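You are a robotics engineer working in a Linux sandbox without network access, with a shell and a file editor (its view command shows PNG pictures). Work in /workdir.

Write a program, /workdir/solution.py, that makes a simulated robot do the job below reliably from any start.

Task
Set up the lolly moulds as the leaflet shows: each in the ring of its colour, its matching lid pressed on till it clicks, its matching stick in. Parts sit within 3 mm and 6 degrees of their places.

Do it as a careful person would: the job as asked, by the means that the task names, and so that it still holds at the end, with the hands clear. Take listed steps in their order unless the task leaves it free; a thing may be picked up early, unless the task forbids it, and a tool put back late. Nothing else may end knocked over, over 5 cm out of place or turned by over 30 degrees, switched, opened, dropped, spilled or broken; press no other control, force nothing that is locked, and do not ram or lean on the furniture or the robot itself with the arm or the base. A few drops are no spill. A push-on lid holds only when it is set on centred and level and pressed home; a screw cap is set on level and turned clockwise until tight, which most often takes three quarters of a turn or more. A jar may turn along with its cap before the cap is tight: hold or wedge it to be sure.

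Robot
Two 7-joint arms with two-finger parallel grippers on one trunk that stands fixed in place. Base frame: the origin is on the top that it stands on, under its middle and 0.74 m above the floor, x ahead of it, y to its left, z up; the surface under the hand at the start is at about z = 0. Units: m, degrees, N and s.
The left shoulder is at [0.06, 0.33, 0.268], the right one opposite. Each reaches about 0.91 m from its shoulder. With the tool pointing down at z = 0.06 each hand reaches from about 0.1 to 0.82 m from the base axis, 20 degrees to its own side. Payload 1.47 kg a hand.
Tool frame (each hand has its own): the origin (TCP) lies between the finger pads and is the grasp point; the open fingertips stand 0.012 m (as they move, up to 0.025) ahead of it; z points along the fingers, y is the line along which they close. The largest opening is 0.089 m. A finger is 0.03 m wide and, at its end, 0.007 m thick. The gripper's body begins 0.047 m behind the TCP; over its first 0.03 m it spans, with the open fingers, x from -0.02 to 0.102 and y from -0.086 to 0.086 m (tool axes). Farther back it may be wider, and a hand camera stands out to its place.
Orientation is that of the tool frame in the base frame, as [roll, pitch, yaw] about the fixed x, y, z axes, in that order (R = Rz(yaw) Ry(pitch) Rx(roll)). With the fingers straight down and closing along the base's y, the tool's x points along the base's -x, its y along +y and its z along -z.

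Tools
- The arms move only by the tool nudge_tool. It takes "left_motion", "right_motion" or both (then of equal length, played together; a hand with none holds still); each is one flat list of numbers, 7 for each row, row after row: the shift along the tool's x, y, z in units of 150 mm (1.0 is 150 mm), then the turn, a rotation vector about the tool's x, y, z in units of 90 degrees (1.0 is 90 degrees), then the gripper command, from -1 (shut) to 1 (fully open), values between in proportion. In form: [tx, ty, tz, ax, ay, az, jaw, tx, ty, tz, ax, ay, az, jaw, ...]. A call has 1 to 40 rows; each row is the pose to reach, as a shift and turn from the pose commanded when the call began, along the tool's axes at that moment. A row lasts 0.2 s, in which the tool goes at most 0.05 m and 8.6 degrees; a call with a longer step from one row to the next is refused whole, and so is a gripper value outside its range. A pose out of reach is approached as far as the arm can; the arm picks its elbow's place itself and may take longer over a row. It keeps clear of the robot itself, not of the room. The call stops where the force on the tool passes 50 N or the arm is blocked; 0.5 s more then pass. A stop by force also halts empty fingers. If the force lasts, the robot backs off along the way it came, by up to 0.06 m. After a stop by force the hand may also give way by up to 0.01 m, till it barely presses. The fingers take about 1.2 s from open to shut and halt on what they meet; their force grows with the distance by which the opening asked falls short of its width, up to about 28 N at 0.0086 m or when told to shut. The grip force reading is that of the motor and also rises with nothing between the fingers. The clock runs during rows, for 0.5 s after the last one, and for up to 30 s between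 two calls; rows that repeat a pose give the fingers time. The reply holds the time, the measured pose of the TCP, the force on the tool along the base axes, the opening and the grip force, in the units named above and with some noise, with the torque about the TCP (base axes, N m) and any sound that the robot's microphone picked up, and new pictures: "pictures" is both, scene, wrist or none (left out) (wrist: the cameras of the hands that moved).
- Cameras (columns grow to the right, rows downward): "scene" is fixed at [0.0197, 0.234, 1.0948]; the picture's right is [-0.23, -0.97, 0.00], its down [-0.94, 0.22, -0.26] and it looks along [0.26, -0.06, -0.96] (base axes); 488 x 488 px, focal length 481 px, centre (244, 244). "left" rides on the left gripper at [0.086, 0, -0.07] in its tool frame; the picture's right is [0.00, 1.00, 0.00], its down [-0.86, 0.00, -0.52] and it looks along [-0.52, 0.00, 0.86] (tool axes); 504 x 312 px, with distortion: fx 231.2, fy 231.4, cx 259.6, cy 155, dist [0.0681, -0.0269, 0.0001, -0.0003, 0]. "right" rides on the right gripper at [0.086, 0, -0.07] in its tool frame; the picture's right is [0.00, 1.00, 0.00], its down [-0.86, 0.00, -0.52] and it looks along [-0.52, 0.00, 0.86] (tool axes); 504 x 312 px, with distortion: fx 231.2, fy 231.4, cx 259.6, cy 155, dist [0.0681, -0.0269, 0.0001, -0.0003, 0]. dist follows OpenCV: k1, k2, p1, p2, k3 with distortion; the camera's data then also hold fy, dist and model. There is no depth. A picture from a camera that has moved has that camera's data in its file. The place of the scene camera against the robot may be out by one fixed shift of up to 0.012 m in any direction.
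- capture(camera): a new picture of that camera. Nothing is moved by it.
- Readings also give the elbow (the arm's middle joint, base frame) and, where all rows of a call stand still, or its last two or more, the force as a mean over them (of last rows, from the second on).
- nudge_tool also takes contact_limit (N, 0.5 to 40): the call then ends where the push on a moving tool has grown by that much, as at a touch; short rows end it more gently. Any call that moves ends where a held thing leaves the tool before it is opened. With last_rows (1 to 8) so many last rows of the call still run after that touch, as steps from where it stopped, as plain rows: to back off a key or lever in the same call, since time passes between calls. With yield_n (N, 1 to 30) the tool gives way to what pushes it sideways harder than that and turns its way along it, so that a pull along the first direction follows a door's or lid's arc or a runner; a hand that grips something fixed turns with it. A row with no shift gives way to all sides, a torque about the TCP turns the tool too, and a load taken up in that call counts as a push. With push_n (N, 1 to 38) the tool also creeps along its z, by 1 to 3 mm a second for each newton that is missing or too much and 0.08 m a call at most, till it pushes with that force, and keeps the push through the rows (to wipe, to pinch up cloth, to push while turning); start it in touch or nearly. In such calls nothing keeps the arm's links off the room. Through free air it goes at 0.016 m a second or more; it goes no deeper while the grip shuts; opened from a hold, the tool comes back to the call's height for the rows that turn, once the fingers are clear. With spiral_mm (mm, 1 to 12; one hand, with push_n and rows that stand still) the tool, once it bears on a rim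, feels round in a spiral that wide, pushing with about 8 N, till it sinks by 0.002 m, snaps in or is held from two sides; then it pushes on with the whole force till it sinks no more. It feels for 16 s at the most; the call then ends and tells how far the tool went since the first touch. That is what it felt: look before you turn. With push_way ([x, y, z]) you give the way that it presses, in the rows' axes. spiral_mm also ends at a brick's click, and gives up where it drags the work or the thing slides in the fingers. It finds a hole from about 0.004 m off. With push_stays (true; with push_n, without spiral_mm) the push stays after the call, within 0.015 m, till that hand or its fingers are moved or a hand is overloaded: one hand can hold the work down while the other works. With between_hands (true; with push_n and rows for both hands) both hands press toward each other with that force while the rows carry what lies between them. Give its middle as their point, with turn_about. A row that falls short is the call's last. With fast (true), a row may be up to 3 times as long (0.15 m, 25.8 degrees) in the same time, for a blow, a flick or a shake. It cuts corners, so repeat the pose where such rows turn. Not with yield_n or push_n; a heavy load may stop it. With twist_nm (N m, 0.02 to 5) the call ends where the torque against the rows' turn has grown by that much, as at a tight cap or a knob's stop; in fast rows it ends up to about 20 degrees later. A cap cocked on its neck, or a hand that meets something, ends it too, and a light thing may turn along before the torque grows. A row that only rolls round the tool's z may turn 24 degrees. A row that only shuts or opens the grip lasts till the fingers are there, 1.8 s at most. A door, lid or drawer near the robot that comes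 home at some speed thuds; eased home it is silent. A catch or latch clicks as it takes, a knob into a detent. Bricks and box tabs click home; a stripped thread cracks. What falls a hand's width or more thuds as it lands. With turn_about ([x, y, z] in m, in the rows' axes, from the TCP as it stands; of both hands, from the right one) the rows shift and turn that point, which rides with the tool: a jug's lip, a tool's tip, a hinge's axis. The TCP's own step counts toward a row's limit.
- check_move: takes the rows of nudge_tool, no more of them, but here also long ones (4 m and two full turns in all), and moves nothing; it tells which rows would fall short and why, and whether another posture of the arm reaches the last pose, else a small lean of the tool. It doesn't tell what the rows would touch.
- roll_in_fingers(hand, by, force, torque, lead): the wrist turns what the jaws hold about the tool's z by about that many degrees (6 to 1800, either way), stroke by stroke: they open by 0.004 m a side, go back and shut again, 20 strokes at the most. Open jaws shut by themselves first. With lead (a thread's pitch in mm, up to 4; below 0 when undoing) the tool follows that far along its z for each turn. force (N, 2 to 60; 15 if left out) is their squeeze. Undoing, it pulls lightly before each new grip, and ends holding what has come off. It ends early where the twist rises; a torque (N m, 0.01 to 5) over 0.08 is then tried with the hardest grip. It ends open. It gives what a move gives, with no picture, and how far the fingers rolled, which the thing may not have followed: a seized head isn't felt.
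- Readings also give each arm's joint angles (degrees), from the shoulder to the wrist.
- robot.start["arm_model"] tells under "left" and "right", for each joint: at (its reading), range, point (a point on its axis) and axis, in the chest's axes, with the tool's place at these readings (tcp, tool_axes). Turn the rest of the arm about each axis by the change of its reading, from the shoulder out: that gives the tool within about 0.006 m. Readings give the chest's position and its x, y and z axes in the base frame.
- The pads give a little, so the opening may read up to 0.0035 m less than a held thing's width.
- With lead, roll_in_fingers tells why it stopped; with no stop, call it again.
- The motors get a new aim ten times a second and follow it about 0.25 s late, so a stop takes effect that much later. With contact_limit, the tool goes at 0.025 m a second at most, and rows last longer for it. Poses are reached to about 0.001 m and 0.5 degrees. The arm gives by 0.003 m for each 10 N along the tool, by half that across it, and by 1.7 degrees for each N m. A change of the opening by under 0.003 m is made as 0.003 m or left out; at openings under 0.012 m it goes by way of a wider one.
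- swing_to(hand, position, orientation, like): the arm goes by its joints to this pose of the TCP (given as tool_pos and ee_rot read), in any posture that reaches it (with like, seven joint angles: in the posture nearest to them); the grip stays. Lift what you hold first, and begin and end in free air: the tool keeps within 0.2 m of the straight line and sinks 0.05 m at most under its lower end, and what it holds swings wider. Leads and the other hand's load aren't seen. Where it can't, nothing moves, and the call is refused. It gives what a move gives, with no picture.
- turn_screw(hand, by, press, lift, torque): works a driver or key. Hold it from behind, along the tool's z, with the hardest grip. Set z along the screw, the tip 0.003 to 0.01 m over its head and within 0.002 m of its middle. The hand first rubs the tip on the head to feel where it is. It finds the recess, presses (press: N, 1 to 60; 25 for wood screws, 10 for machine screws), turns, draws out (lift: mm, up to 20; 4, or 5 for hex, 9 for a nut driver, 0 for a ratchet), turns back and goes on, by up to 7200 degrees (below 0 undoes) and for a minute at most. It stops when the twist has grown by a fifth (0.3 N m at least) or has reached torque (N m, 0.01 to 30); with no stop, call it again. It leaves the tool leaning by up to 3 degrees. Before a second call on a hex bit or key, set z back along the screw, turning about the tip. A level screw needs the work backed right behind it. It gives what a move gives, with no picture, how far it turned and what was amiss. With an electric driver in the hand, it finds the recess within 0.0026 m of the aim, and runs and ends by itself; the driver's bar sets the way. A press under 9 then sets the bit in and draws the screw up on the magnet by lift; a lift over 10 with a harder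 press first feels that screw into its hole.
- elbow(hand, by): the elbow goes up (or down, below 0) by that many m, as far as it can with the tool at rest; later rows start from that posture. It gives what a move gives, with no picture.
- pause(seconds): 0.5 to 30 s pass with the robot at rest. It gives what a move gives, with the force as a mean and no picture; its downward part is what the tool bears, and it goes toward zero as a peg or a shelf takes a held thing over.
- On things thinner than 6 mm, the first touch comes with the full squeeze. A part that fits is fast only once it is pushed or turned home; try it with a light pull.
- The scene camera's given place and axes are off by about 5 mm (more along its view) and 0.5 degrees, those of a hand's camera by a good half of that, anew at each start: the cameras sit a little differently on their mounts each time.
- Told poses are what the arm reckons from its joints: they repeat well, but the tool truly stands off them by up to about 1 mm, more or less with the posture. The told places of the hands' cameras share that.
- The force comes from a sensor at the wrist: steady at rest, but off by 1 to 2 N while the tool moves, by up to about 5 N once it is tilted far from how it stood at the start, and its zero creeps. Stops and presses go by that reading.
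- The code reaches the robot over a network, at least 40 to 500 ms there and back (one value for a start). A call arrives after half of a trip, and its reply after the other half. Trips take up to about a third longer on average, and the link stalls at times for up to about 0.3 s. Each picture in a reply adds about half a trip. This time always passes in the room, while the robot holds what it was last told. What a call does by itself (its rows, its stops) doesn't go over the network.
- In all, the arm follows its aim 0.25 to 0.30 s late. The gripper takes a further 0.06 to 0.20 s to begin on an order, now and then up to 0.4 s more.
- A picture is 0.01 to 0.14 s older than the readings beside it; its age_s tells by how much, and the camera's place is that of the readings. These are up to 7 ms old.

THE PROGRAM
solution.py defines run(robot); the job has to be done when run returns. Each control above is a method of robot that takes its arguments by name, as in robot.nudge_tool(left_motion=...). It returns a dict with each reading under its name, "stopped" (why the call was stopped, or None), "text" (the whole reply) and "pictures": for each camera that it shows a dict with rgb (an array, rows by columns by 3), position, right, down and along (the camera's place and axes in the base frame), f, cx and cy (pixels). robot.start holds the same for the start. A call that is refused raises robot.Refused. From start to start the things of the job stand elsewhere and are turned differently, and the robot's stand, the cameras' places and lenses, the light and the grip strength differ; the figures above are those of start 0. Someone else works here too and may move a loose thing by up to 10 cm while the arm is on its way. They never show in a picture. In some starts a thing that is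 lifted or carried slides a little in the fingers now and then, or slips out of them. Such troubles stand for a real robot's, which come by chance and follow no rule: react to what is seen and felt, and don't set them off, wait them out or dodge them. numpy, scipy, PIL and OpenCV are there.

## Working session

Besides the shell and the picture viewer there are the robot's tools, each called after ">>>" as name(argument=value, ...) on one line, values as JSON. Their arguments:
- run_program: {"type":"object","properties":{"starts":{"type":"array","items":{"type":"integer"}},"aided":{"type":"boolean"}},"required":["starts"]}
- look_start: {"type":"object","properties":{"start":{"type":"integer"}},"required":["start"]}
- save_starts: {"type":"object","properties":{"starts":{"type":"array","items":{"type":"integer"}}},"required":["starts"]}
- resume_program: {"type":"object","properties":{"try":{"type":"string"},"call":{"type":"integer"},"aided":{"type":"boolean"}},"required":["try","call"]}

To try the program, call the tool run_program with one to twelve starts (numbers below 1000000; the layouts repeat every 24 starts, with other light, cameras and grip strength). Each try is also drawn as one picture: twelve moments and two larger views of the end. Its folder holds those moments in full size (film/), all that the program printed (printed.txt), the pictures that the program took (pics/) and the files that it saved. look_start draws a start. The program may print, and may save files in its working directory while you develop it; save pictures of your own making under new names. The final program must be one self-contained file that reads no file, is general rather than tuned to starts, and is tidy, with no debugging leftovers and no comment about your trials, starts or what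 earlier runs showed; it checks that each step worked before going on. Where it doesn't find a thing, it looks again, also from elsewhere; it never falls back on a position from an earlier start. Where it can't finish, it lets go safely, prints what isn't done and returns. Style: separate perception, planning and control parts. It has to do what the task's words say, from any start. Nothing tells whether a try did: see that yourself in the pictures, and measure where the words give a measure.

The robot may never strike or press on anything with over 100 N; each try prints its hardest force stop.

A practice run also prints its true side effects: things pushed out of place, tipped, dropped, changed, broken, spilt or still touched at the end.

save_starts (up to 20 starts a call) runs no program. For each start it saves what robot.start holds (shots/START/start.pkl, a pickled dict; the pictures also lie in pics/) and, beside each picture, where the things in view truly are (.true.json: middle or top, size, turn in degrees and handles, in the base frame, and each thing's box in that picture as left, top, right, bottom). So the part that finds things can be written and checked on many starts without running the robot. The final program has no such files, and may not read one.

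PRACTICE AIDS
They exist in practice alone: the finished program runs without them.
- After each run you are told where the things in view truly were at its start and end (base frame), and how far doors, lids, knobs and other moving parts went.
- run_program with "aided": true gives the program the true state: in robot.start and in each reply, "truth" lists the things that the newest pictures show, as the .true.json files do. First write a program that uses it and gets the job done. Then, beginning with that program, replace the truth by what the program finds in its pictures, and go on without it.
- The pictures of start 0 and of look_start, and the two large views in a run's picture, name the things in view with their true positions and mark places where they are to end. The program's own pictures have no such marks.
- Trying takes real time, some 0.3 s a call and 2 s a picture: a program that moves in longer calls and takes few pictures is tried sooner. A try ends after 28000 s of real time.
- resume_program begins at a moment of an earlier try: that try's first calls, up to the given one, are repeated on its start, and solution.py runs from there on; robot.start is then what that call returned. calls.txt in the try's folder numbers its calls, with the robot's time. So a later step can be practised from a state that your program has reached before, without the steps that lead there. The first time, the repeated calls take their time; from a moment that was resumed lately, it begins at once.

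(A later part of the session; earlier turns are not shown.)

```bash
cd /workdir && sed -n 1,340p src/20_perception.py
```

```text
# ======================================================================================
# Perception: finding the things in the hand cameras' pictures
# ======================================================================================

TABLE_TINT = np.array([1.06, 1.01, 0.93])
# For each colour: how far the hue may lie under and over its own, and the saturations at which
# patches are cut out. Glare pales the colours, and the wooden holder is a pale orange.
COLOUR_LIMITS = {"red": (24, 11, (0.25, 0.42)), "orange": (12, 11, (0.33, 0.5, 0.64)),
                 "yellow": (12, 22, (0.33, 0.5)), "green": (42, 42, (0.17, 0.32)),
                 "blue": (28, 25, (0.22, 0.4)), "purple": (30, 38, (0.17, 0.3))}
# By about so many pixels a blurred outline may be swollen or shrunk.
SWELL = 0.2
MAP_CELL = 0.005
MAP_X, MAP_Y = np.arange(0.0, 0.85, MAP_CELL), np.arange(-0.9, 0.9, MAP_CELL)
ON_TABLE = np.array([[1, 0, 0, 0, 0, 0], [0, 1, 0, 0, 0, 0]]) * 0.02
TURNING_ON_TABLE = np.vstack([ON_TABLE, [0, 0, 0, 0, 0, 0.2]])
IN_FINGERS = np.diag([0.0003, 0.0005, 0.003, 0.005, 0.02, 0.0])[:5]
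LEAST_SLIDE = np.array([0.002, 0.002, 0.0045])
ANYHOW = np.diag([0.005] * 3 + [0.15] * 3)

Edges = namedtuple("Edges", "points pulls misses expected")
NO_EDGES = Edges(np.zeros((0, 3)), np.zeros((0, 3)), np.zeros(0), 0)
Fit = namedtuple("Fit", "bodies support in_sight")


class Camera:
    """What is learnt about a hand camera: its colour cast and how it truly sits on its mount."""

    def __init__(self, picture):
        pixels = picture["rgb"][:180].reshape(-1, 3).astype(float)
        bright = pixels.max(1)
        plain = pixels[(pixels.min(1) > 0.66 * bright) & (bright > 70)]
        table = np.median(plain, 0) if len(plain) > 1000 else TABLE_TINT
        self.gains = TABLE_TINT * table.mean() / table
        self.shift = np.zeros(3)
        self.twist = np.zeros(3)
        self.calibrated = False


class View:
    """One picture, sorted into the six colours, with the places that the robot hides."""

    def __init__(self, picture, camera, tool, opening, robot_spheres):
        self.camera, self.tool = camera, tool
        self.told_position = np.array(picture["position"], float)
        self.told_axes = Rotation.from_matrix(
            np.column_stack([picture["right"], picture["down"], picture["along"]])).as_matrix()
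        self.focal = np.array([picture["f"], picture.get("fy", picture["f"])])
        self.centre = np.array([picture["cx"], picture["cy"]])
        self.distortion = np.array(picture.get("dist", np.zeros(5)), float)
        self.size = np.array(picture["rgb"].shape[1::-1])
        self.recalibrate()
        self.rgb = cv2.GaussianBlur((picture["rgb"] * camera.gains).astype(np.float32), (0, 0), 0.7)
        self.strengths = colour_strengths(self.rgb)
        self.hidden = self._hidden(opening, robot_spheres)

    def recalibrate(self):
        self.position = self.told_position + self.told_axes @ self.camera.shift
        self.axes = self.told_axes @ turn(self.camera.twist)

    def project(self, points):
        local = (points - self.position) @ self.axes
        flat = local[..., :2] / np.maximum(local[..., 2:], 1e-3)
        x, y = flat[..., 0], flat[..., 1]
        k1, k2, p1, p2, k3 = self.distortion
        r2 = np.minimum(x * x + y * y, 2.2)
        tangential = np.stack([2 * p1 * x * y + p2 * (r2 + 2 * x * x), p1 * (r2 + 2 * y * y) + 2 * p2 * x * y], -1)
        bent = flat * (1 + r2 * (k1 + r2 * (k2 + r2 * k3)))[..., None] + np.clip(tangential, -0.01, 0.01)
        return np.clip(bent * self.focal + self.centre, -4000, 4000)

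    def rays(self, pixels):
        matrix = np.array([[self.focal[0], 0, self.centre[0]], [0, self.focal[1], self.centre[1]], [0, 0, 1]])
        flat = cv2.undistortPoints(np.array(pixels, float).reshape(-1, 1, 2), matrix, self.distortion)[:, 0]
        return unit(np.column_stack([flat, np.ones(len(flat))]) @ self.axes.T)

    def at_height(self, pixel, height):
        """The point at that height which a pixel shows, or None if it looks too flat or upward."""
        ray = self.rays(pixel)[0]
        if ray[2] > -0.25 or height > self.position[2] - 0.03:
            return None
        return self.position + ray * (height - self.position[2]) / ray[2]

    def faces(self, points):
        return (points - self.position) @ self.axes[:, 2] > 0.04

    def frames(self, body):
        """Whether some of the body may be in the picture."""
        return self.faces(body.middle) and (np.abs(self.project(body.middle) - self.centre) < self.centre + 25).all()

    def sample(self, image, pixels):
        pixels = np.atleast_3d(pixels.T).T.astype(np.float32)
        return cv2.remap(image, pixels[..., 0], pixels[..., 1], cv2.INTER_LINEAR, borderMode=cv2.BORDER_REPLICATE)

    def shows(self, pixels, hidden=None):
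        """Which pixels lie in the picture and are not hidden."""
        hidden = self.hidden if hidden is None else hidden
        inside = ((pixels > 3) & (pixels < self.size - 4)).all(-1)
        whole = np.clip(np.round(pixels).astype(int), 0, self.size - 1)
        return inside & (hidden[whole[..., 1], whole[..., 0]] == 0)

    def paint(self, canvas, points, value=1, grow=0):
        """Fills the convex outline of some points."""
        hull = cv2.convexHull(np.round(self.project(points) * 16).astype(np.int32))
        cv2.fillConvexPoly(canvas, hull, value, cv2.LINE_8, 4)
        if grow:
            cv2.polylines(canvas, [hull], True, value, 2 * grow, cv2.LINE_8, 4)

    def silhouette(self, body):
        canvas = np.zeros_like(self.hidden)
        for rim in body.rims(24):
            self.paint(canvas, rim)
        if body.shape is RING:
            self.paint(canvas, body.foot + (body.rims(24)[0] - body.foot) * RING_HOLE / RING.pieces[0][0][1], 0)
        return canvas

    def hidden_by(self, bodies):
        canvas = self.hidden.copy()
        for body in bodies:
            if self.faces(body.middle):
                for rim in body.rims(16):
                    self.paint(canvas, rim, grow=3)
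        return canvas

    def hidden_for(self, body, world):
        """Where the body's outline cannot show: behind nearer things, or against its own colour."""
        ray = body.middle - self.position
        covers = []
        for other in world.bodies.values():
            to_other = other.middle - self.position
            in_line = np.linalg.norm(np.cross(to_other, unit(ray))) < 0.12
            if in_line and other.key != body.key and (other.colour == body.colour or to_other @ to_other < ray @ ray):
                covers.append(other)
        canvas = self.hidden_by(covers)
        for box in world.furniture():
            if (body.middle[2] < box.half[2] - 0.005
                    and box_distance(beads(body.middle, self.position, 0.02), box).min() < 0.025):
                self.paint(canvas, box_corners(box), grow=2)
        return canvas

    def _hidden(self, opening, robot_spheres):
        canvas = np.zeros(self.size[::-1], np.uint8)
        tip, half = fingertip_reach(opening), opening / 2
        outline = ((0, 0.008), (0.03, 0.013), (0.042, 0.024), (0.06, 0.04), (0.075, 0.042))
        for side in (1, -1):
            for pair in zip(outline, outline[1:]):
                corners = np.array([(x, side * (half + y), tip - back)
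                                    for back, thick in pair for x in (-0.016, 0.016) for y in (0, thick)])
                self.paint(canvas, self.tool.position + corners @ self.tool.axes.T,
                           grow=3 if self.camera.calibrated else 12)
        ball = unit(np.array([p for p in np.ndindex(3, 3, 3) if p != (1, 1, 1)]) - 1.0)
        for *centre, radius in robot_spheres:
            if (centre - self.position) @ self.axes[:, 2] > radius + 0.01:
                self.paint(canvas, centre + 1.1 * radius * ball)
        if self.faces(box_corners(MAST_PLATE)).all():
            self.paint(canvas, box_corners(MAST_PLATE), grow=3)
        return canvas


def colour_strengths(rgb):
    """For each colour, the saturation of the pixels that have its hue."""
    hue, saturation, value = cv2.split(cv2.cvtColor(rgb / 255, cv2.COLOR_RGB2HSV))
    saturation *= np.minimum(1, value / 0.1)
    strengths = {}
    for colour, (under, over, _) in COLOUR_LIMITS.items():
        off = (hue - HUES[colour] + 180) % 360 - 180
        strengths[colour] = saturation * np.clip(0.5 + np.minimum(off + under, over - off) / 4, 0, 1)
    return strengths


def outline(view, body):
    """Points on the body's silhouette, about two pixels apart, with their outward normals."""
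    rims = body.rims()
    flats = [view.project(rim).astype(np.float32) for rim in rims]
    hulls = [cv2.convexHull(flat, returnPoints=False)[:, 0] for flat in flats]
    points, normals = [], []
    for piece, (rim, flat, hull) in enumerate(zip(rims, flats, hulls)):
        loop = np.append(hull, hull[0])
        sides = np.diff(flat[loop], axis=0)
        along = np.append(0, np.cumsum(np.linalg.norm(sides, axis=1) + 1e-6))
        marks = np.arange(0, along[-1], max(2.0, along[-1] / 160))
        spots = np.column_stack([np.interp(marks, along, rim[loop, k]) for k in range(3)])
        side = sides[np.searchsorted(along, marks, side="right") - 1]
        outward = unit(side[:, ::-1] * [1, -1] + 1e-9)
        pixels = view.project(spots)
        outward *= np.sign(((pixels - flat[hull].mean(0)) * outward).sum(1))[:, None]
        free = np.ones(len(spots), bool)
        for other in set(range(len(rims))) - {piece}:
            free &= [cv2.pointPolygonTest(flats[other][hulls[other]], tuple(pixel), True) < -1.5 for pixel in pixels]
        points.append(spots[free])
        normals.append(outward[free])
    return np.vstack(points), np.vstack(normals)


def trace(view, body, reach, hidden):
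    """Looks up to `reach` pixels across the body's expected outline for the edge of its colour.

    Gives the outline's points with an edge, how a shift of each moves its pixel across the outline,
    the edges' distances in pixels, and the number of points that should have been in sight.
    """
    points, normals = outline(view, body)
    pixels = view.project(points)
    seen = view.shows(pixels, hidden) & view.shows(pixels + 2 * normals, hidden)
    if not seen.any():
        return NO_EDGES
    points, normals, pixels = points[seen], normals[seen], pixels[seen]
    steps = np.arange(-reach - 3, reach + 3.1, 0.5)
    sums = np.cumsum(view.sample(view.strengths[body.colour], pixels[:, None] + steps[:, None] * normals[:, None]), 1)
    falls = (2 * sums[:, 6:-6] - sums[:, :-12] - sums[:, 12:]) / 6
    offsets = steps[6:-6] + 0.25
    best = np.argmax(np.minimum(falls, 0.2 + 0.3 * falls) - 0.08 * np.abs(offsets) / reach, 1)
    coarse = offsets[best]
    near = np.arange(-2.5, 2.6, 0.5)
    colours = view.sample(view.rgb, pixels[:, None] + (coarse[:, None] + near)[..., None] * normals[:, None])
    chroma = colours - colours.mean(2, keepdims=True)
    contrast = chroma[:, :2].mean(1) - chroma[:, -2:].mean(1)
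    slope = -np.diff(np.einsum("nsc,nc->ns", chroma, contrast), axis=1)
    weights = np.maximum(slope - 0.4 * slope.max(1, keepdims=True), 0) + 1e-9
    misses = coarse + weights @ (near[:-1] + 0.25) / weights.sum(1)
    good = ((falls[np.arange(len(best)), best] > 0.11) & (np.linalg.norm(contrast, axis=1) > 7)
            & view.shows(pixels + misses[:, None] * normals, hidden))
    moved = view.project(points[:, None] + 1e-5 * np.eye(3)) - pixels[:, None]
    pulls = np.einsum("nkp,np->nk", moved, normals) / 1e-5
    return Edges(points[good], pulls[good], misses[good], len(points))


def robust_step(design, misses, so_far, scale):
    """Solves design @ step = misses, with outliers faded out and unit priors on so_far + step."""
    step = np.zeros(design.shape[1])
    for _ in range(6):
        weighted = design.T / (1 + ((misses - design @ step) / scale) ** 2) / 0.7 ** 2
        step = np.linalg.solve(weighted @ design + np.eye(len(step)), weighted @ misses - so_far)
    return step


def twist_rows(edges, pivot):
    return np.hstack([edges.pulls, np.cross(edges.points - pivot, edges.pulls)])


def twisted(bodies, twist, pivot):
    axes = turn(twist[3:])
    return [body.carried(Pose(pivot + twist[:3] - axes @ pivot, axes)) for body in bodies]


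def sight_lines(views, bodies, world):
    """For each picture that may show one of the bodies: the view, the body's index and what hides it."""
    return [(view, index, view.hidden_for(body, world))
            for view in views for index, body in enumerate(bodies) if view.frames(body)]


def trace_all(lines, bodies, reach):
    found = [NO_EDGES] + [trace(view, bodies[index], reach, hidden) for view, index, hidden in lines]
    return Edges(*(np.concatenate(column) for column in list(zip(*found))[:3]), sum(e.expected for e in found))


def refine(views, bodies, freedoms, world, reaches=(14, 7, 3, 2), pivot=None):
    """Moves bodies, as one, so that their outlines fit the pictures.

    Each row of freedoms is a shift and a turn about the pivot, of the size that is likely.
    Of the outline's points that are in sight, the support is the share with an edge on it.
    """
    pivot = np.mean([body.middle for body in bodies], 0) if pivot is None else pivot
    lines = sight_lines(views, bodies, world)
    amounts = np.zeros(len(freedoms) + 1)
    fit = Fit(bodies, 0.0, 0)
    for reach in reaches:
        edges = trace_all(lines, fit.bodies, reach)
        if len(edges.misses) < 8:
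            return Fit(bodies, 0.0, edges.expected)
        swell = np.full(len(edges.misses), SWELL)
        design = np.column_stack([twist_rows(edges, pivot + amounts[:-1] @ freedoms[:, :3]) @ freedoms.T, swell])
        misses = edges.misses - swell * amounts[-1]
        step = robust_step(design, misses, amounts, reach / 4)
        amounts += step
        fit = Fit(twisted(bodies, amounts[:-1] @ freedoms, pivot),
                  (np.abs(misses - design @ step) < 1.0).sum() / edges.expected, edges.expected)
    return fit


def calibrate(camera, views, world):
    """Finds how the camera sits on its mount, and where things stand, from pictures at several turns of the hand."""
    spread = np.array([0.004] * 3 + [0.008] * 3)
    groups = [world.stand()] + [[part] for part in world.loose()]
    lines = [[sight_lines([view], group, world) for view in views] for group in groups]
    for reach in (10, 5, 3, 2):
        design, misses = [], []
        pivots = [np.mean([body.middle for body in group], 0) for group in groups]
        for index, group in enumerate(groups):
            for view, seen in zip(views, lines[index]):
                edges = trace_all(seen, group, reach)
                rows = np.zeros((len(edges.misses), 7 + 3 * len(groups)))
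                mount = twist_rows(edges, view.position).reshape(-1, 3) @ view.told_axes
                rows[:, :6], rows[:, 6] = -spread * mount.reshape(-1, 6), 0.3
                rows[:, 7 + 3 * index:10 + 3 * index] = twist_rows(edges, pivots[index]) @ TURNING_ON_TABLE.T
                design.append(rows)
                misses.append(edges.misses)
        design, misses = np.vstack(design), np.concatenate(misses)
        so_far = np.zeros(design.shape[1])
        so_far[:6] = np.append(camera.shift, camera.twist) / spread
        step = robust_step(design, misses, so_far, reach / 4)
        camera.shift, camera.twist = np.split((so_far + step)[:6] * spread, 2)
        groups = [twisted(group, amounts @ TURNING_ON_TABLE, pivot)
                  for group, amounts, pivot in zip(groups, step[7:].reshape(-1, 3), pivots)]
        for view in views:
            view.recalibrate()
    world.put(*(body for group in groups for body in group))
    camera.calibrated = (np.abs(misses - design @ step) < 0.7).sum() > 300
    log('calib', camera.calibrated, len(misses), (np.abs(misses - design @ step) < 0.7).mean().round(2), (camera.shift * 1000).round(1), np.degrees(camera.twist).round(2), 'swell', round(step[6] * 0.3, 2))  # DEV


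def blobs(view, colour, hidden, level):
    """The patches of one colour, each as a mask with its middle."""
    mask = np.uint8((view.strengths[colour] > level) & (hidden == 0))
    mask = cv2.morphologyEx(mask, cv2.MORPH_OPEN, np.ones((3, 3), np.uint8))
    count, labels, stats, middles = cv2.connectedComponentsWithStats(mask)
    return [(labels == k, middles[k]) for k in range(1, count) if stats[k, cv2.CC_STAT_AREA] >= 40]


def hidden_by_kin(view, colour, world):
    """Where the robot or a known thing of that colour is in the picture."""
    return view.hidden_by([body.shown_as(WHOLE.get(body.name, RING))
                           for body in world.bodies.values() if body.colour == colour])


def match_blob(view, blob, middle, body, hidden):
    """Slides a body over the table until its silhouette lies on a patch; gives it with their overlap."""
    height = body.middle[2]
    target = view.at_height(middle, height)
    if target is None:
        return body, 0.0
    body = body.placed(body.foot + target - body.middle, body.axis)
    sight = hidden == 0
    for _ in range(3):
        moments = cv2.moments(view.silhouette(body) & sight, True)
        if not 0.4 < blob.sum() / (moments["m00"] + 1) < 2.0:
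            return body, 0.0
        now = view.at_height(np.array([moments["m10"], moments["m01"]]) / moments["m00"], height)
        if now is None:
            return body, 0.0
        body = body.placed(body.foot + target - now, body.axis)
```

```bash
cd /workdir && sed -n 340,649p src/20_perception.py
```

```text
        body = body.placed(body.foot + target - now, body.axis)
    shown = (view.silhouette(body) > 0) & sight
    in_sight = view.shows(view.project(np.vstack(body.rims(12))), hidden).mean()
    return body, (shown & blob).sum() / (shown | blob).sum() * min(1.0, 0.4 + 0.75 * in_sight)


def resting(name, colour):
    """The thing as it stands before the job, somewhere on the table, as far as it can be seen."""
    return Body(SHOWN_AT_FIRST[name], colour, REST_HEIGHT[name] * UP)


def colour_share(view, body, world):
    """The share of the body's silhouette that has its colour, or None if it is mostly out of sight."""
    if not view.frames(body) or world.leaflet_gap(view.position, body.middle) < 0.015:
        return None
    hidden = view.hidden_for(body, world)
    if view.shows(view.project(np.vstack(body.rims(12))), hidden).mean() < 0.7:
        return None
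    shown = (view.silhouette(body) > 0) & (hidden == 0)
    return (view.strengths[body.colour][shown] > COLOUR_LIMITS[body.colour][2][0]).mean() if shown.sum() > 60 else None


def on_table(view, point, world):
    """Whether something seen there can be a thing on the table. What shows against the leaflet may be a drawing."""
    x, y, z = point
    behind = view.position + (point - view.position) * view.position[2] / max(view.position[2] - z, 0.02)
    return -0.25 < x < world.far_wall + 0.02 and abs(y) < 0.9 and -0.01 < z < 0.15 and world.leaflet_gap(view.position, behind) > 0


def wood_share(view, stick):
    """How much of what is seen round a stick's collar has the colour of the holder."""
    collar = stick.rims(16)[0][:16]
    pixels = view.project(1.4 * collar - 0.4 * collar.mean(0))
    return (view.sample(view.strengths["orange"], pixels) > 0.15).mean()


def find(views, models, world):
    """Of some upright things of one colour, the one that the pictures bear out best, at its place; or None."""
    colour, sightings = models[0].colour, []
    for index, view in enumerate(views):
        hidden = hidden_by_kin(view, colour, world)
        for level in COLOUR_LIMITS[colour][2]:
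            for (blob, middle), model in product(blobs(view, colour, hidden, level), models):
                body, overlap = match_blob(view, blob, middle, model, hidden)
                if (overlap > 0.55 and on_table(view, body.middle, world)
                        and (body.shape is not STICK_HEAD or wood_share(view, body) > 0.25)):
                    sightings.append((overlap, index, body))
    best, most = None, 0.2
    for own, _, body in sightings:
        evidence = 0.01 * own
        for index, view in enumerate(views):
            overlaps = [overlap for overlap, where, same in sightings if where == index
                        and same.shape is body.shape and np.linalg.norm(same.foot - body.foot) < 0.015]
            if overlaps:
                evidence += max(overlaps) - 0.55
            else:
                share = colour_share(view, body, world)
                evidence -= 0.12 if share is not None and share < 0.3 else 0.0
        if evidence > most:
            best, most = body, evidence
    return best


def stand_rings(sighted):
    """Snaps six sighted rings to the stand's grid; None if they do not form it."""
    if any(ring is None for ring in sighted):
        return None
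    frame = row_frame([ring.foot for ring in sighted])
    local = (np.array([ring.foot for ring in sighted]) - frame.position) @ frame.axes
    grid = np.column_stack([np.round(local[:, 0] / RING_PITCH) * RING_PITCH,
                            np.sign(local[:, 1]) * RING_PITCH / 2, np.full(len(local), STAND_SIZE[2])])
    if np.abs(grid - local).max() > 0.012 or len(set(map(tuple, grid))) < len(sighted):
        return None
    return [ring.placed(frame.position + frame.axes @ spot) for ring, spot in zip(sighted, grid)]


def take_stock(views, world):
    """Looks in the pictures for all that is missing and stands upright."""
    if not world.rings():
        world.put(*stand_rings([find(views, [resting("ring", colour)], world) for colour in COLOURS]) or ())
    for colour in COLOURS:
        models = [resting(name, colour) for name in WHOLE if (name, colour) not in world.bodies]
        while models and (body := find(views, models, world)):
            models = [model for model in models if model.shape is not body.shape]
            world.put(body)
            log('found', body.key, (body.foot * 1000).round(), len(views))  # DEV


def review(view, world, in_hand):
    """Brings the places of the loose parts up to date with a picture; True if one is seen to have moved."""
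    parts = [part for part in world.loose() if part.key != in_hand]
    for part in parts:
        share = colour_share(view, part, world)
        if share is not None and share < 0.55:
            log('gone', part.key, (part.foot * 1000).round(), round(share, 2))  # DEV
            world.lose(part)
    take_stock([view], world)
    return any(np.linalg.norm(world.bodies.get(part.key, part).foot - part.foot) > 0.008 for part in parts)


def sits(views, part, world):
    """Whether the pictures show a part at its seat; None if too little of it would be in sight to tell."""
    part = part.shown_as(SHOWN_SEATED[part.name])
    fit = refine(views, [part], 0.05 * ON_TABLE, world, (4, 2))
    log('placed', part.key, ((fit.bodies[0].foot - part.foot) * 1000).round(1), round(fit.support, 2), fit.in_sight)  # DEV
    if fit.in_sight < 15:
        return None
    return bool(fit.support > 0.5 and np.linalg.norm(fit.bodies[0].foot - part.foot) < 0.003)


def fit_held(view, part, grip_height, world):
    """How a part sits in the tool frame: as before, unless it is clearly seen to have slid or swung."""
    tool = view.tool
    expected = part.shown_as(SHOWN_HELD[part.name]).carried(tool)
    freedoms, pivot = (IN_FINGERS.reshape(-1, 3) @ tool.axes.T).reshape(-1, 6), expected.at(grip_height + 0.005)
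    fit = refine([view], [expected], freedoms, world, (12, 8, 5, 3, 2), pivot)
    seen = fit.bodies[0].shown_as(part.shape).carried(tool.inverse())
    slid = (np.abs(seen.foot - part.foot) > LEAST_SLIDE).any()
    log('load', part.key, ((seen.foot - part.foot) * 1000).round(1), np.degrees(seen.axis - part.axis).round(1), round(fit.support, 2), fit.in_sight, 'SLID' * bool(slid))  # DEV
    return seen if slid and fit.support > 0.6 else part


def crossings(views, patches, world):
    """The points over the table where the sight lines to patches in two pictures meet."""
    lines = [(view, view.rays(middle)[0]) for view, found in zip(views, patches) for _, middle in found]
    points = []
    for (one, ray), (another, other_ray) in combinations(lines, 2):
        if one is not another and angle_between(ray, other_ray) > 0.15:
            far = np.linalg.lstsq(np.column_stack([ray, -other_ray]), another.position - one.position, rcond=None)[0]
            near, other_near = one.position + far[0] * ray, another.position + far[1] * other_ray
            point = (near + other_near) / 2
            borne = point[2] < 0.06 or any(box_distance(point, box) < 0.08 for box in world.furniture())
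            if (np.linalg.norm(near - other_near) < 0.02 and borne
                    and (on_table(one, point, world) or on_table(another, point, world))
                    and all(np.linalg.norm(point - known) > 0.025 for known in points)):
                points.append(point)
    return points


def probes(views, patches, body, world):
    """Sight lines through the patches near a body and through a band round them.

    Gives their origins, their ways and weights that add up to 1 inside the patches and to -1 outside.
    """
    origins, ways, signs = [np.zeros((0, 3))], [np.zeros((0, 3))], []
    for view, found in zip(views, patches):
        mask = np.zeros_like(view.hidden)
        for blob, middle in found:
            if np.linalg.norm(np.cross(body.middle - view.position, view.rays(middle)[0])) < 0.055:
                mask |= blob
        if mask.any():
            away = cv2.distanceTransform(1 - mask, cv2.DIST_L2, 3)
            for sign, area in ((1, mask), (-1, (away > 1) & (away < 7) & (view.hidden_for(body, world) == 0))):
                pixels = np.argwhere(area)[:, ::-1]
                pixels = pixels[np.random.default_rng(0).permutation(len(pixels))[:130]]
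                if len(pixels):
                    origins.append(np.tile(view.position, (len(pixels), 1)))
                    ways.append(view.rays(pixels))
                    signs += [sign] * len(pixels)
    signs = np.array(signs)
    return np.vstack(origins), np.vstack(ways), signs / np.where(signs > 0, (signs > 0).sum(), (signs < 0).sum())


def pierced(shape, feet, axes, origins, ways):
    """For each pose of a shape, which of some lines pass through it."""
    slope = axes @ ways.T + 1e-9
    start = axes @ origins.T - (feet * axes).sum(1)[:, None]
    along = (origins * ways).sum(1) - feet @ ways.T
    square = (origins ** 2).sum(1) - 2 * feet @ origins.T + (feet ** 2).sum(1)[:, None]
    nearest = start + slope * (start * slope - along) / np.maximum(1 - slope ** 2, 1e-9)
    inside = np.zeros(slope.shape, bool)
    for piece in shape.pieces:
        heights, radii = np.array(piece).T
        height = np.clip(nearest, heights[0], heights[-1])
        far = (height - start) / slope
        inside |= square + far * (2 * along + far) - height ** 2 < np.interp(height, heights, radii) ** 2
    return inside


def fit_anyhow(body, origins, ways, weights):
    """The pose near the body's middle that fills the patches best, by ever finer random trials, with its score."""
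    random, half = np.random.default_rng(0), body.height / 2
    middles = body.middle + 0.006 * random.normal(size=(1200, 3))
    axes = unit(random.normal(size=(1200, 3)))
    if body.name == "stick":
        middles -= 0.018 * axes
    for spread in 0.7 ** np.arange(9):
        scores = pierced(body.shape, middles - half * axes, axes, origins, ways) @ weights
        best = np.argsort(-scores)[:30]
        fitted, score = body.placed(middles[best[0]] - half * axes[best[0]], axes[best[0]]), scores[best[0]]
        steps = spread * random.normal(size=(2, 420, 3)) * (np.arange(420) >= 30)[:, None]
        middles, axes = np.tile(middles[best], (14, 1)) + 0.005 * steps[0], unit(np.tile(axes[best], (14, 1)) + 0.25 * steps[1])
    return fitted, score


def facing(views, lid):
    """A lid's outline is alike from both sides; the place of its dark hole tells which side is up."""
    turned = lid.placed(lid.at(0.014), -lid.axis)
    upright, flipped = (lid, turned) if lid.axis[2] > 0 else (turned, lid)
    holes = np.array([upright.at(lid.height), flipped.at(0.012)])
    shades = [view.sample(view.rgb, view.project(holes)).sum(-1).ravel()
              for view in views if view.faces(holes).all() and view.shows(view.project(holes)).all()]
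    log('neck', np.round(shades).tolist())  # DEV
    if abs(lid.axis[2]) < 0.5 or not shades:
        return lid
    return (upright, flipped)[np.median(shades, 0).argmin()]


def at_rest(body):
    """The body set exactly on the table, and exactly on end, where it nearly is so."""
    if abs(body.axis[2]) > np.cos(0.12 if body.lowest < 0.006 else 0.06):
        axis = np.sign(body.axis[2]) * UP
        body = body.placed(body.middle - body.height / 2 * axis, axis)
    return body.placed(body.foot - body.lowest * UP, body.axis) if body.lowest < 0.004 else body


def find_anyhow(views, key, world):
    """A part in whatever pose it has come to rest, from pictures taken at several places; or None."""
    name, colour = key
    upright = find(views, [resting(name, colour)], world)
    if upright is not None:
        fit = refine(views, [upright], ON_TABLE, world)
        log('upright', key, (fit.bodies[0].foot * 1000).round(), round(fit.support, 2), fit.in_sight)  # DEV
        if fit.support > 0.8:
            return fit.bodies[0]
    model, best, most = Body(WHOLE[name], colour, np.zeros(3)), None, 0.0
    for level in COLOUR_LIMITS[colour][2]:
        patches = [blobs(view, colour, hidden_by_kin(view, colour, world), level) for view in views]
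        for point in crossings(views, patches, world)[:6]:
            body = model.placed(point - model.middle)
            body, score = fit_anyhow(body, *probes(views, patches, body, world))
            fit = refine(views, [body], ANYHOW, world, (4, 3, 2, 2))
            log('anyhow', key, level, (body.middle * 1000).round(), round(np.degrees(body.tilt)), round(score, 2), round(fit.support, 2), fit.in_sight)  # DEV
            if (score > 0.6 and fit.support > 0.5 and fit.in_sight > 60 and score + fit.support > most
                    and any(on_table(view, body.middle, world) for view in views)):
                best, most = fit.bodies[0], score + fit.support
    if best is not None:
        best = at_rest(facing(views, best) if name == "lid" else best)
        log('fallen', key, (best.middle * 1000).round(1), best.axis.round(2), round(np.degrees(best.tilt)))  # DEV
    return best


def find_stand(views, world):
    """Moves the stand to where the colours of its rings, moulds and lids show best, up to a hand's length away."""
    middle = world.stand_middle()
    steps, yaws = np.arange(-0.12, 0.121, 0.008), np.radians(np.arange(-36, 37, 6))
    trials = np.array([(x, y, 0, 0, 0, yaw) for x, y, yaw in product(steps, steps, yaws)])
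    scores = np.zeros(len(trials))
    for colour in COLOURS:
        top = world.bodies[next((name, colour) for name in ("lid", "mould", "ring")
                                if name == "ring" or (name, colour) in world.seated)]
        centre = top.at(top.shape.pieces[0][-1][0])
        points = centre + 0.85 * (top.rims(8)[0][-8:] - centre) - middle
        points = points @ about(2, trials[:, 5]).transpose(0, 2, 1) + middle + trials[:, None, :3]
        for view in views:
            pixels = view.project(points)
            strengths = view.sample(cv2.blur(view.strengths[colour], (5, 5)), pixels)
            scores += (np.minimum(strengths, 0.4) * view.shows(pixels)).mean(1)
    fit = refine(views, twisted(world.stand(), trials[scores.argmax()], middle), TURNING_ON_TABLE, world, (10, 5, 2))
    log('stand search', (trials[scores.argmax()] * 1000).round(), round(fit.support, 2), fit.in_sight)  # DEV
    if fit.support > 0.6:
        world.put(*fit.bodies)


def table_map(views):
    """A grid on the table's plane: near 1 where a picture shows bare table, 0 where all show something
    else, and NaN out of sight. The table has a warmer tint than the wall, the floor and the leaflet.
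    """
    grid = np.stack(np.meshgrid(MAP_X, MAP_Y, 0.0, indexing="ij"), -1)[:, :, 0]
    cells = np.full(grid.shape[:2], np.nan)
    for view in views:
        pixels = view.project(grid)
        rgb = view.sample(cv2.GaussianBlur(view.rgb, (0, 0), 1.5), pixels)
        warmth = (rgb[..., 0] + rgb[..., 1] - 2 * rgb[..., 2]) / (rgb.sum(-1) + 1)
        in_sight = view.shows(pixels) & view.faces(grid)
        warmth = cv2.morphologyEx(np.where(in_sight & (warmth < 0.2), warmth, -1), cv2.MORPH_OPEN, np.ones((5, 5)))
        middle = warmth[np.ix_((MAP_X > 0.15) & (MAP_X < 0.5), np.abs(MAP_Y) < 0.42)]
        if (middle > -1).sum() > 500:
            bare = np.clip(1 + (warmth - np.percentile(middle[middle > -1], 65)) / 0.045, 0, 1)
            cells = np.fmax(cells, np.where(in_sight, bare, np.nan))
    return cells


def measure_room(views, world):
    """Places the walls at the table's right and far edges, and the leaflet where it covers the table."""
    cells = table_map(views)
    table = (cells[(MAP_X > 0.1) & (MAP_X < 0.7)] > 0.5).sum(0) > 15
    world.side_wall = MAP_Y[~table & (MAP_Y < -0.3)].max(initial=MAP_Y[0])
    table = (cells > 0.5).sum(1) > 80
    world.far_wall = MAP_X[~table & (MAP_X > 0.65)].min(initial=MAP_X[-1]) - MAP_CELL
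    along = np.linspace(-1, 1, 21) * (LEAFLET_WIDTH / 2 - 0.005)
    inside = [(depth, y) for depth in (0.005, 0.015) for y in along]
    inside += [(depth, y) for depth in (0.07, 0.1, 0.13) for y in along[4:-4]]
    outside = [(depth, y) for depth in (-0.005, -0.015) for y in along]
    outside += [(depth, side * (LEAFLET_WIDTH / 2 + 0.012)) for depth in (0.0, 0.01, 0.02) for side in (1, -1)]
    best = 0.4
    for yaw in np.radians(np.arange(-20, 21, 2)):
        kernel = np.zeros((121, 121), np.float32)
        for points, sign in ((outside, 1), (inside, -1)):
            spots = np.round(np.array(points) @ about(2, yaw)[:2, :2].T / MAP_CELL).astype(int) + 60
            np.add.at(kernel, tuple(spots.T), sign / len(points))
        scores = cv2.filter2D(np.nan_to_num(cells, nan=0.5), -1, kernel) * ((MAP_X > 0.35) & (MAP_X < 0.68))[:, None]
        if scores.max() > best:
            best = scores.max()
            row, column = np.unravel_index(scores.argmax(), scores.shape)
            frame = Pose(np.array([MAP_X[row], MAP_Y[column], 0.0]), about(2, yaw))
            likely = MAP_Y[(scores > best - 0.04).any(0)] - MAP_Y[column]
            world.leaflet = frame.shifted(frame.axes[:, 1] * (likely[0] + likely[-1]) / 2)
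            world.leaflet_width = LEAFLET_WIDTH + likely[-1] - likely[0]
    log('room', round(world.side_wall, 3), round(world.far_wall, 3), world.leaflet.position.round(3), round(np.degrees(np.arcsin(world.leaflet.axes[1, 0]))), round(float(best), 2), round(world.leaflet_width, 3))  # DEV
```

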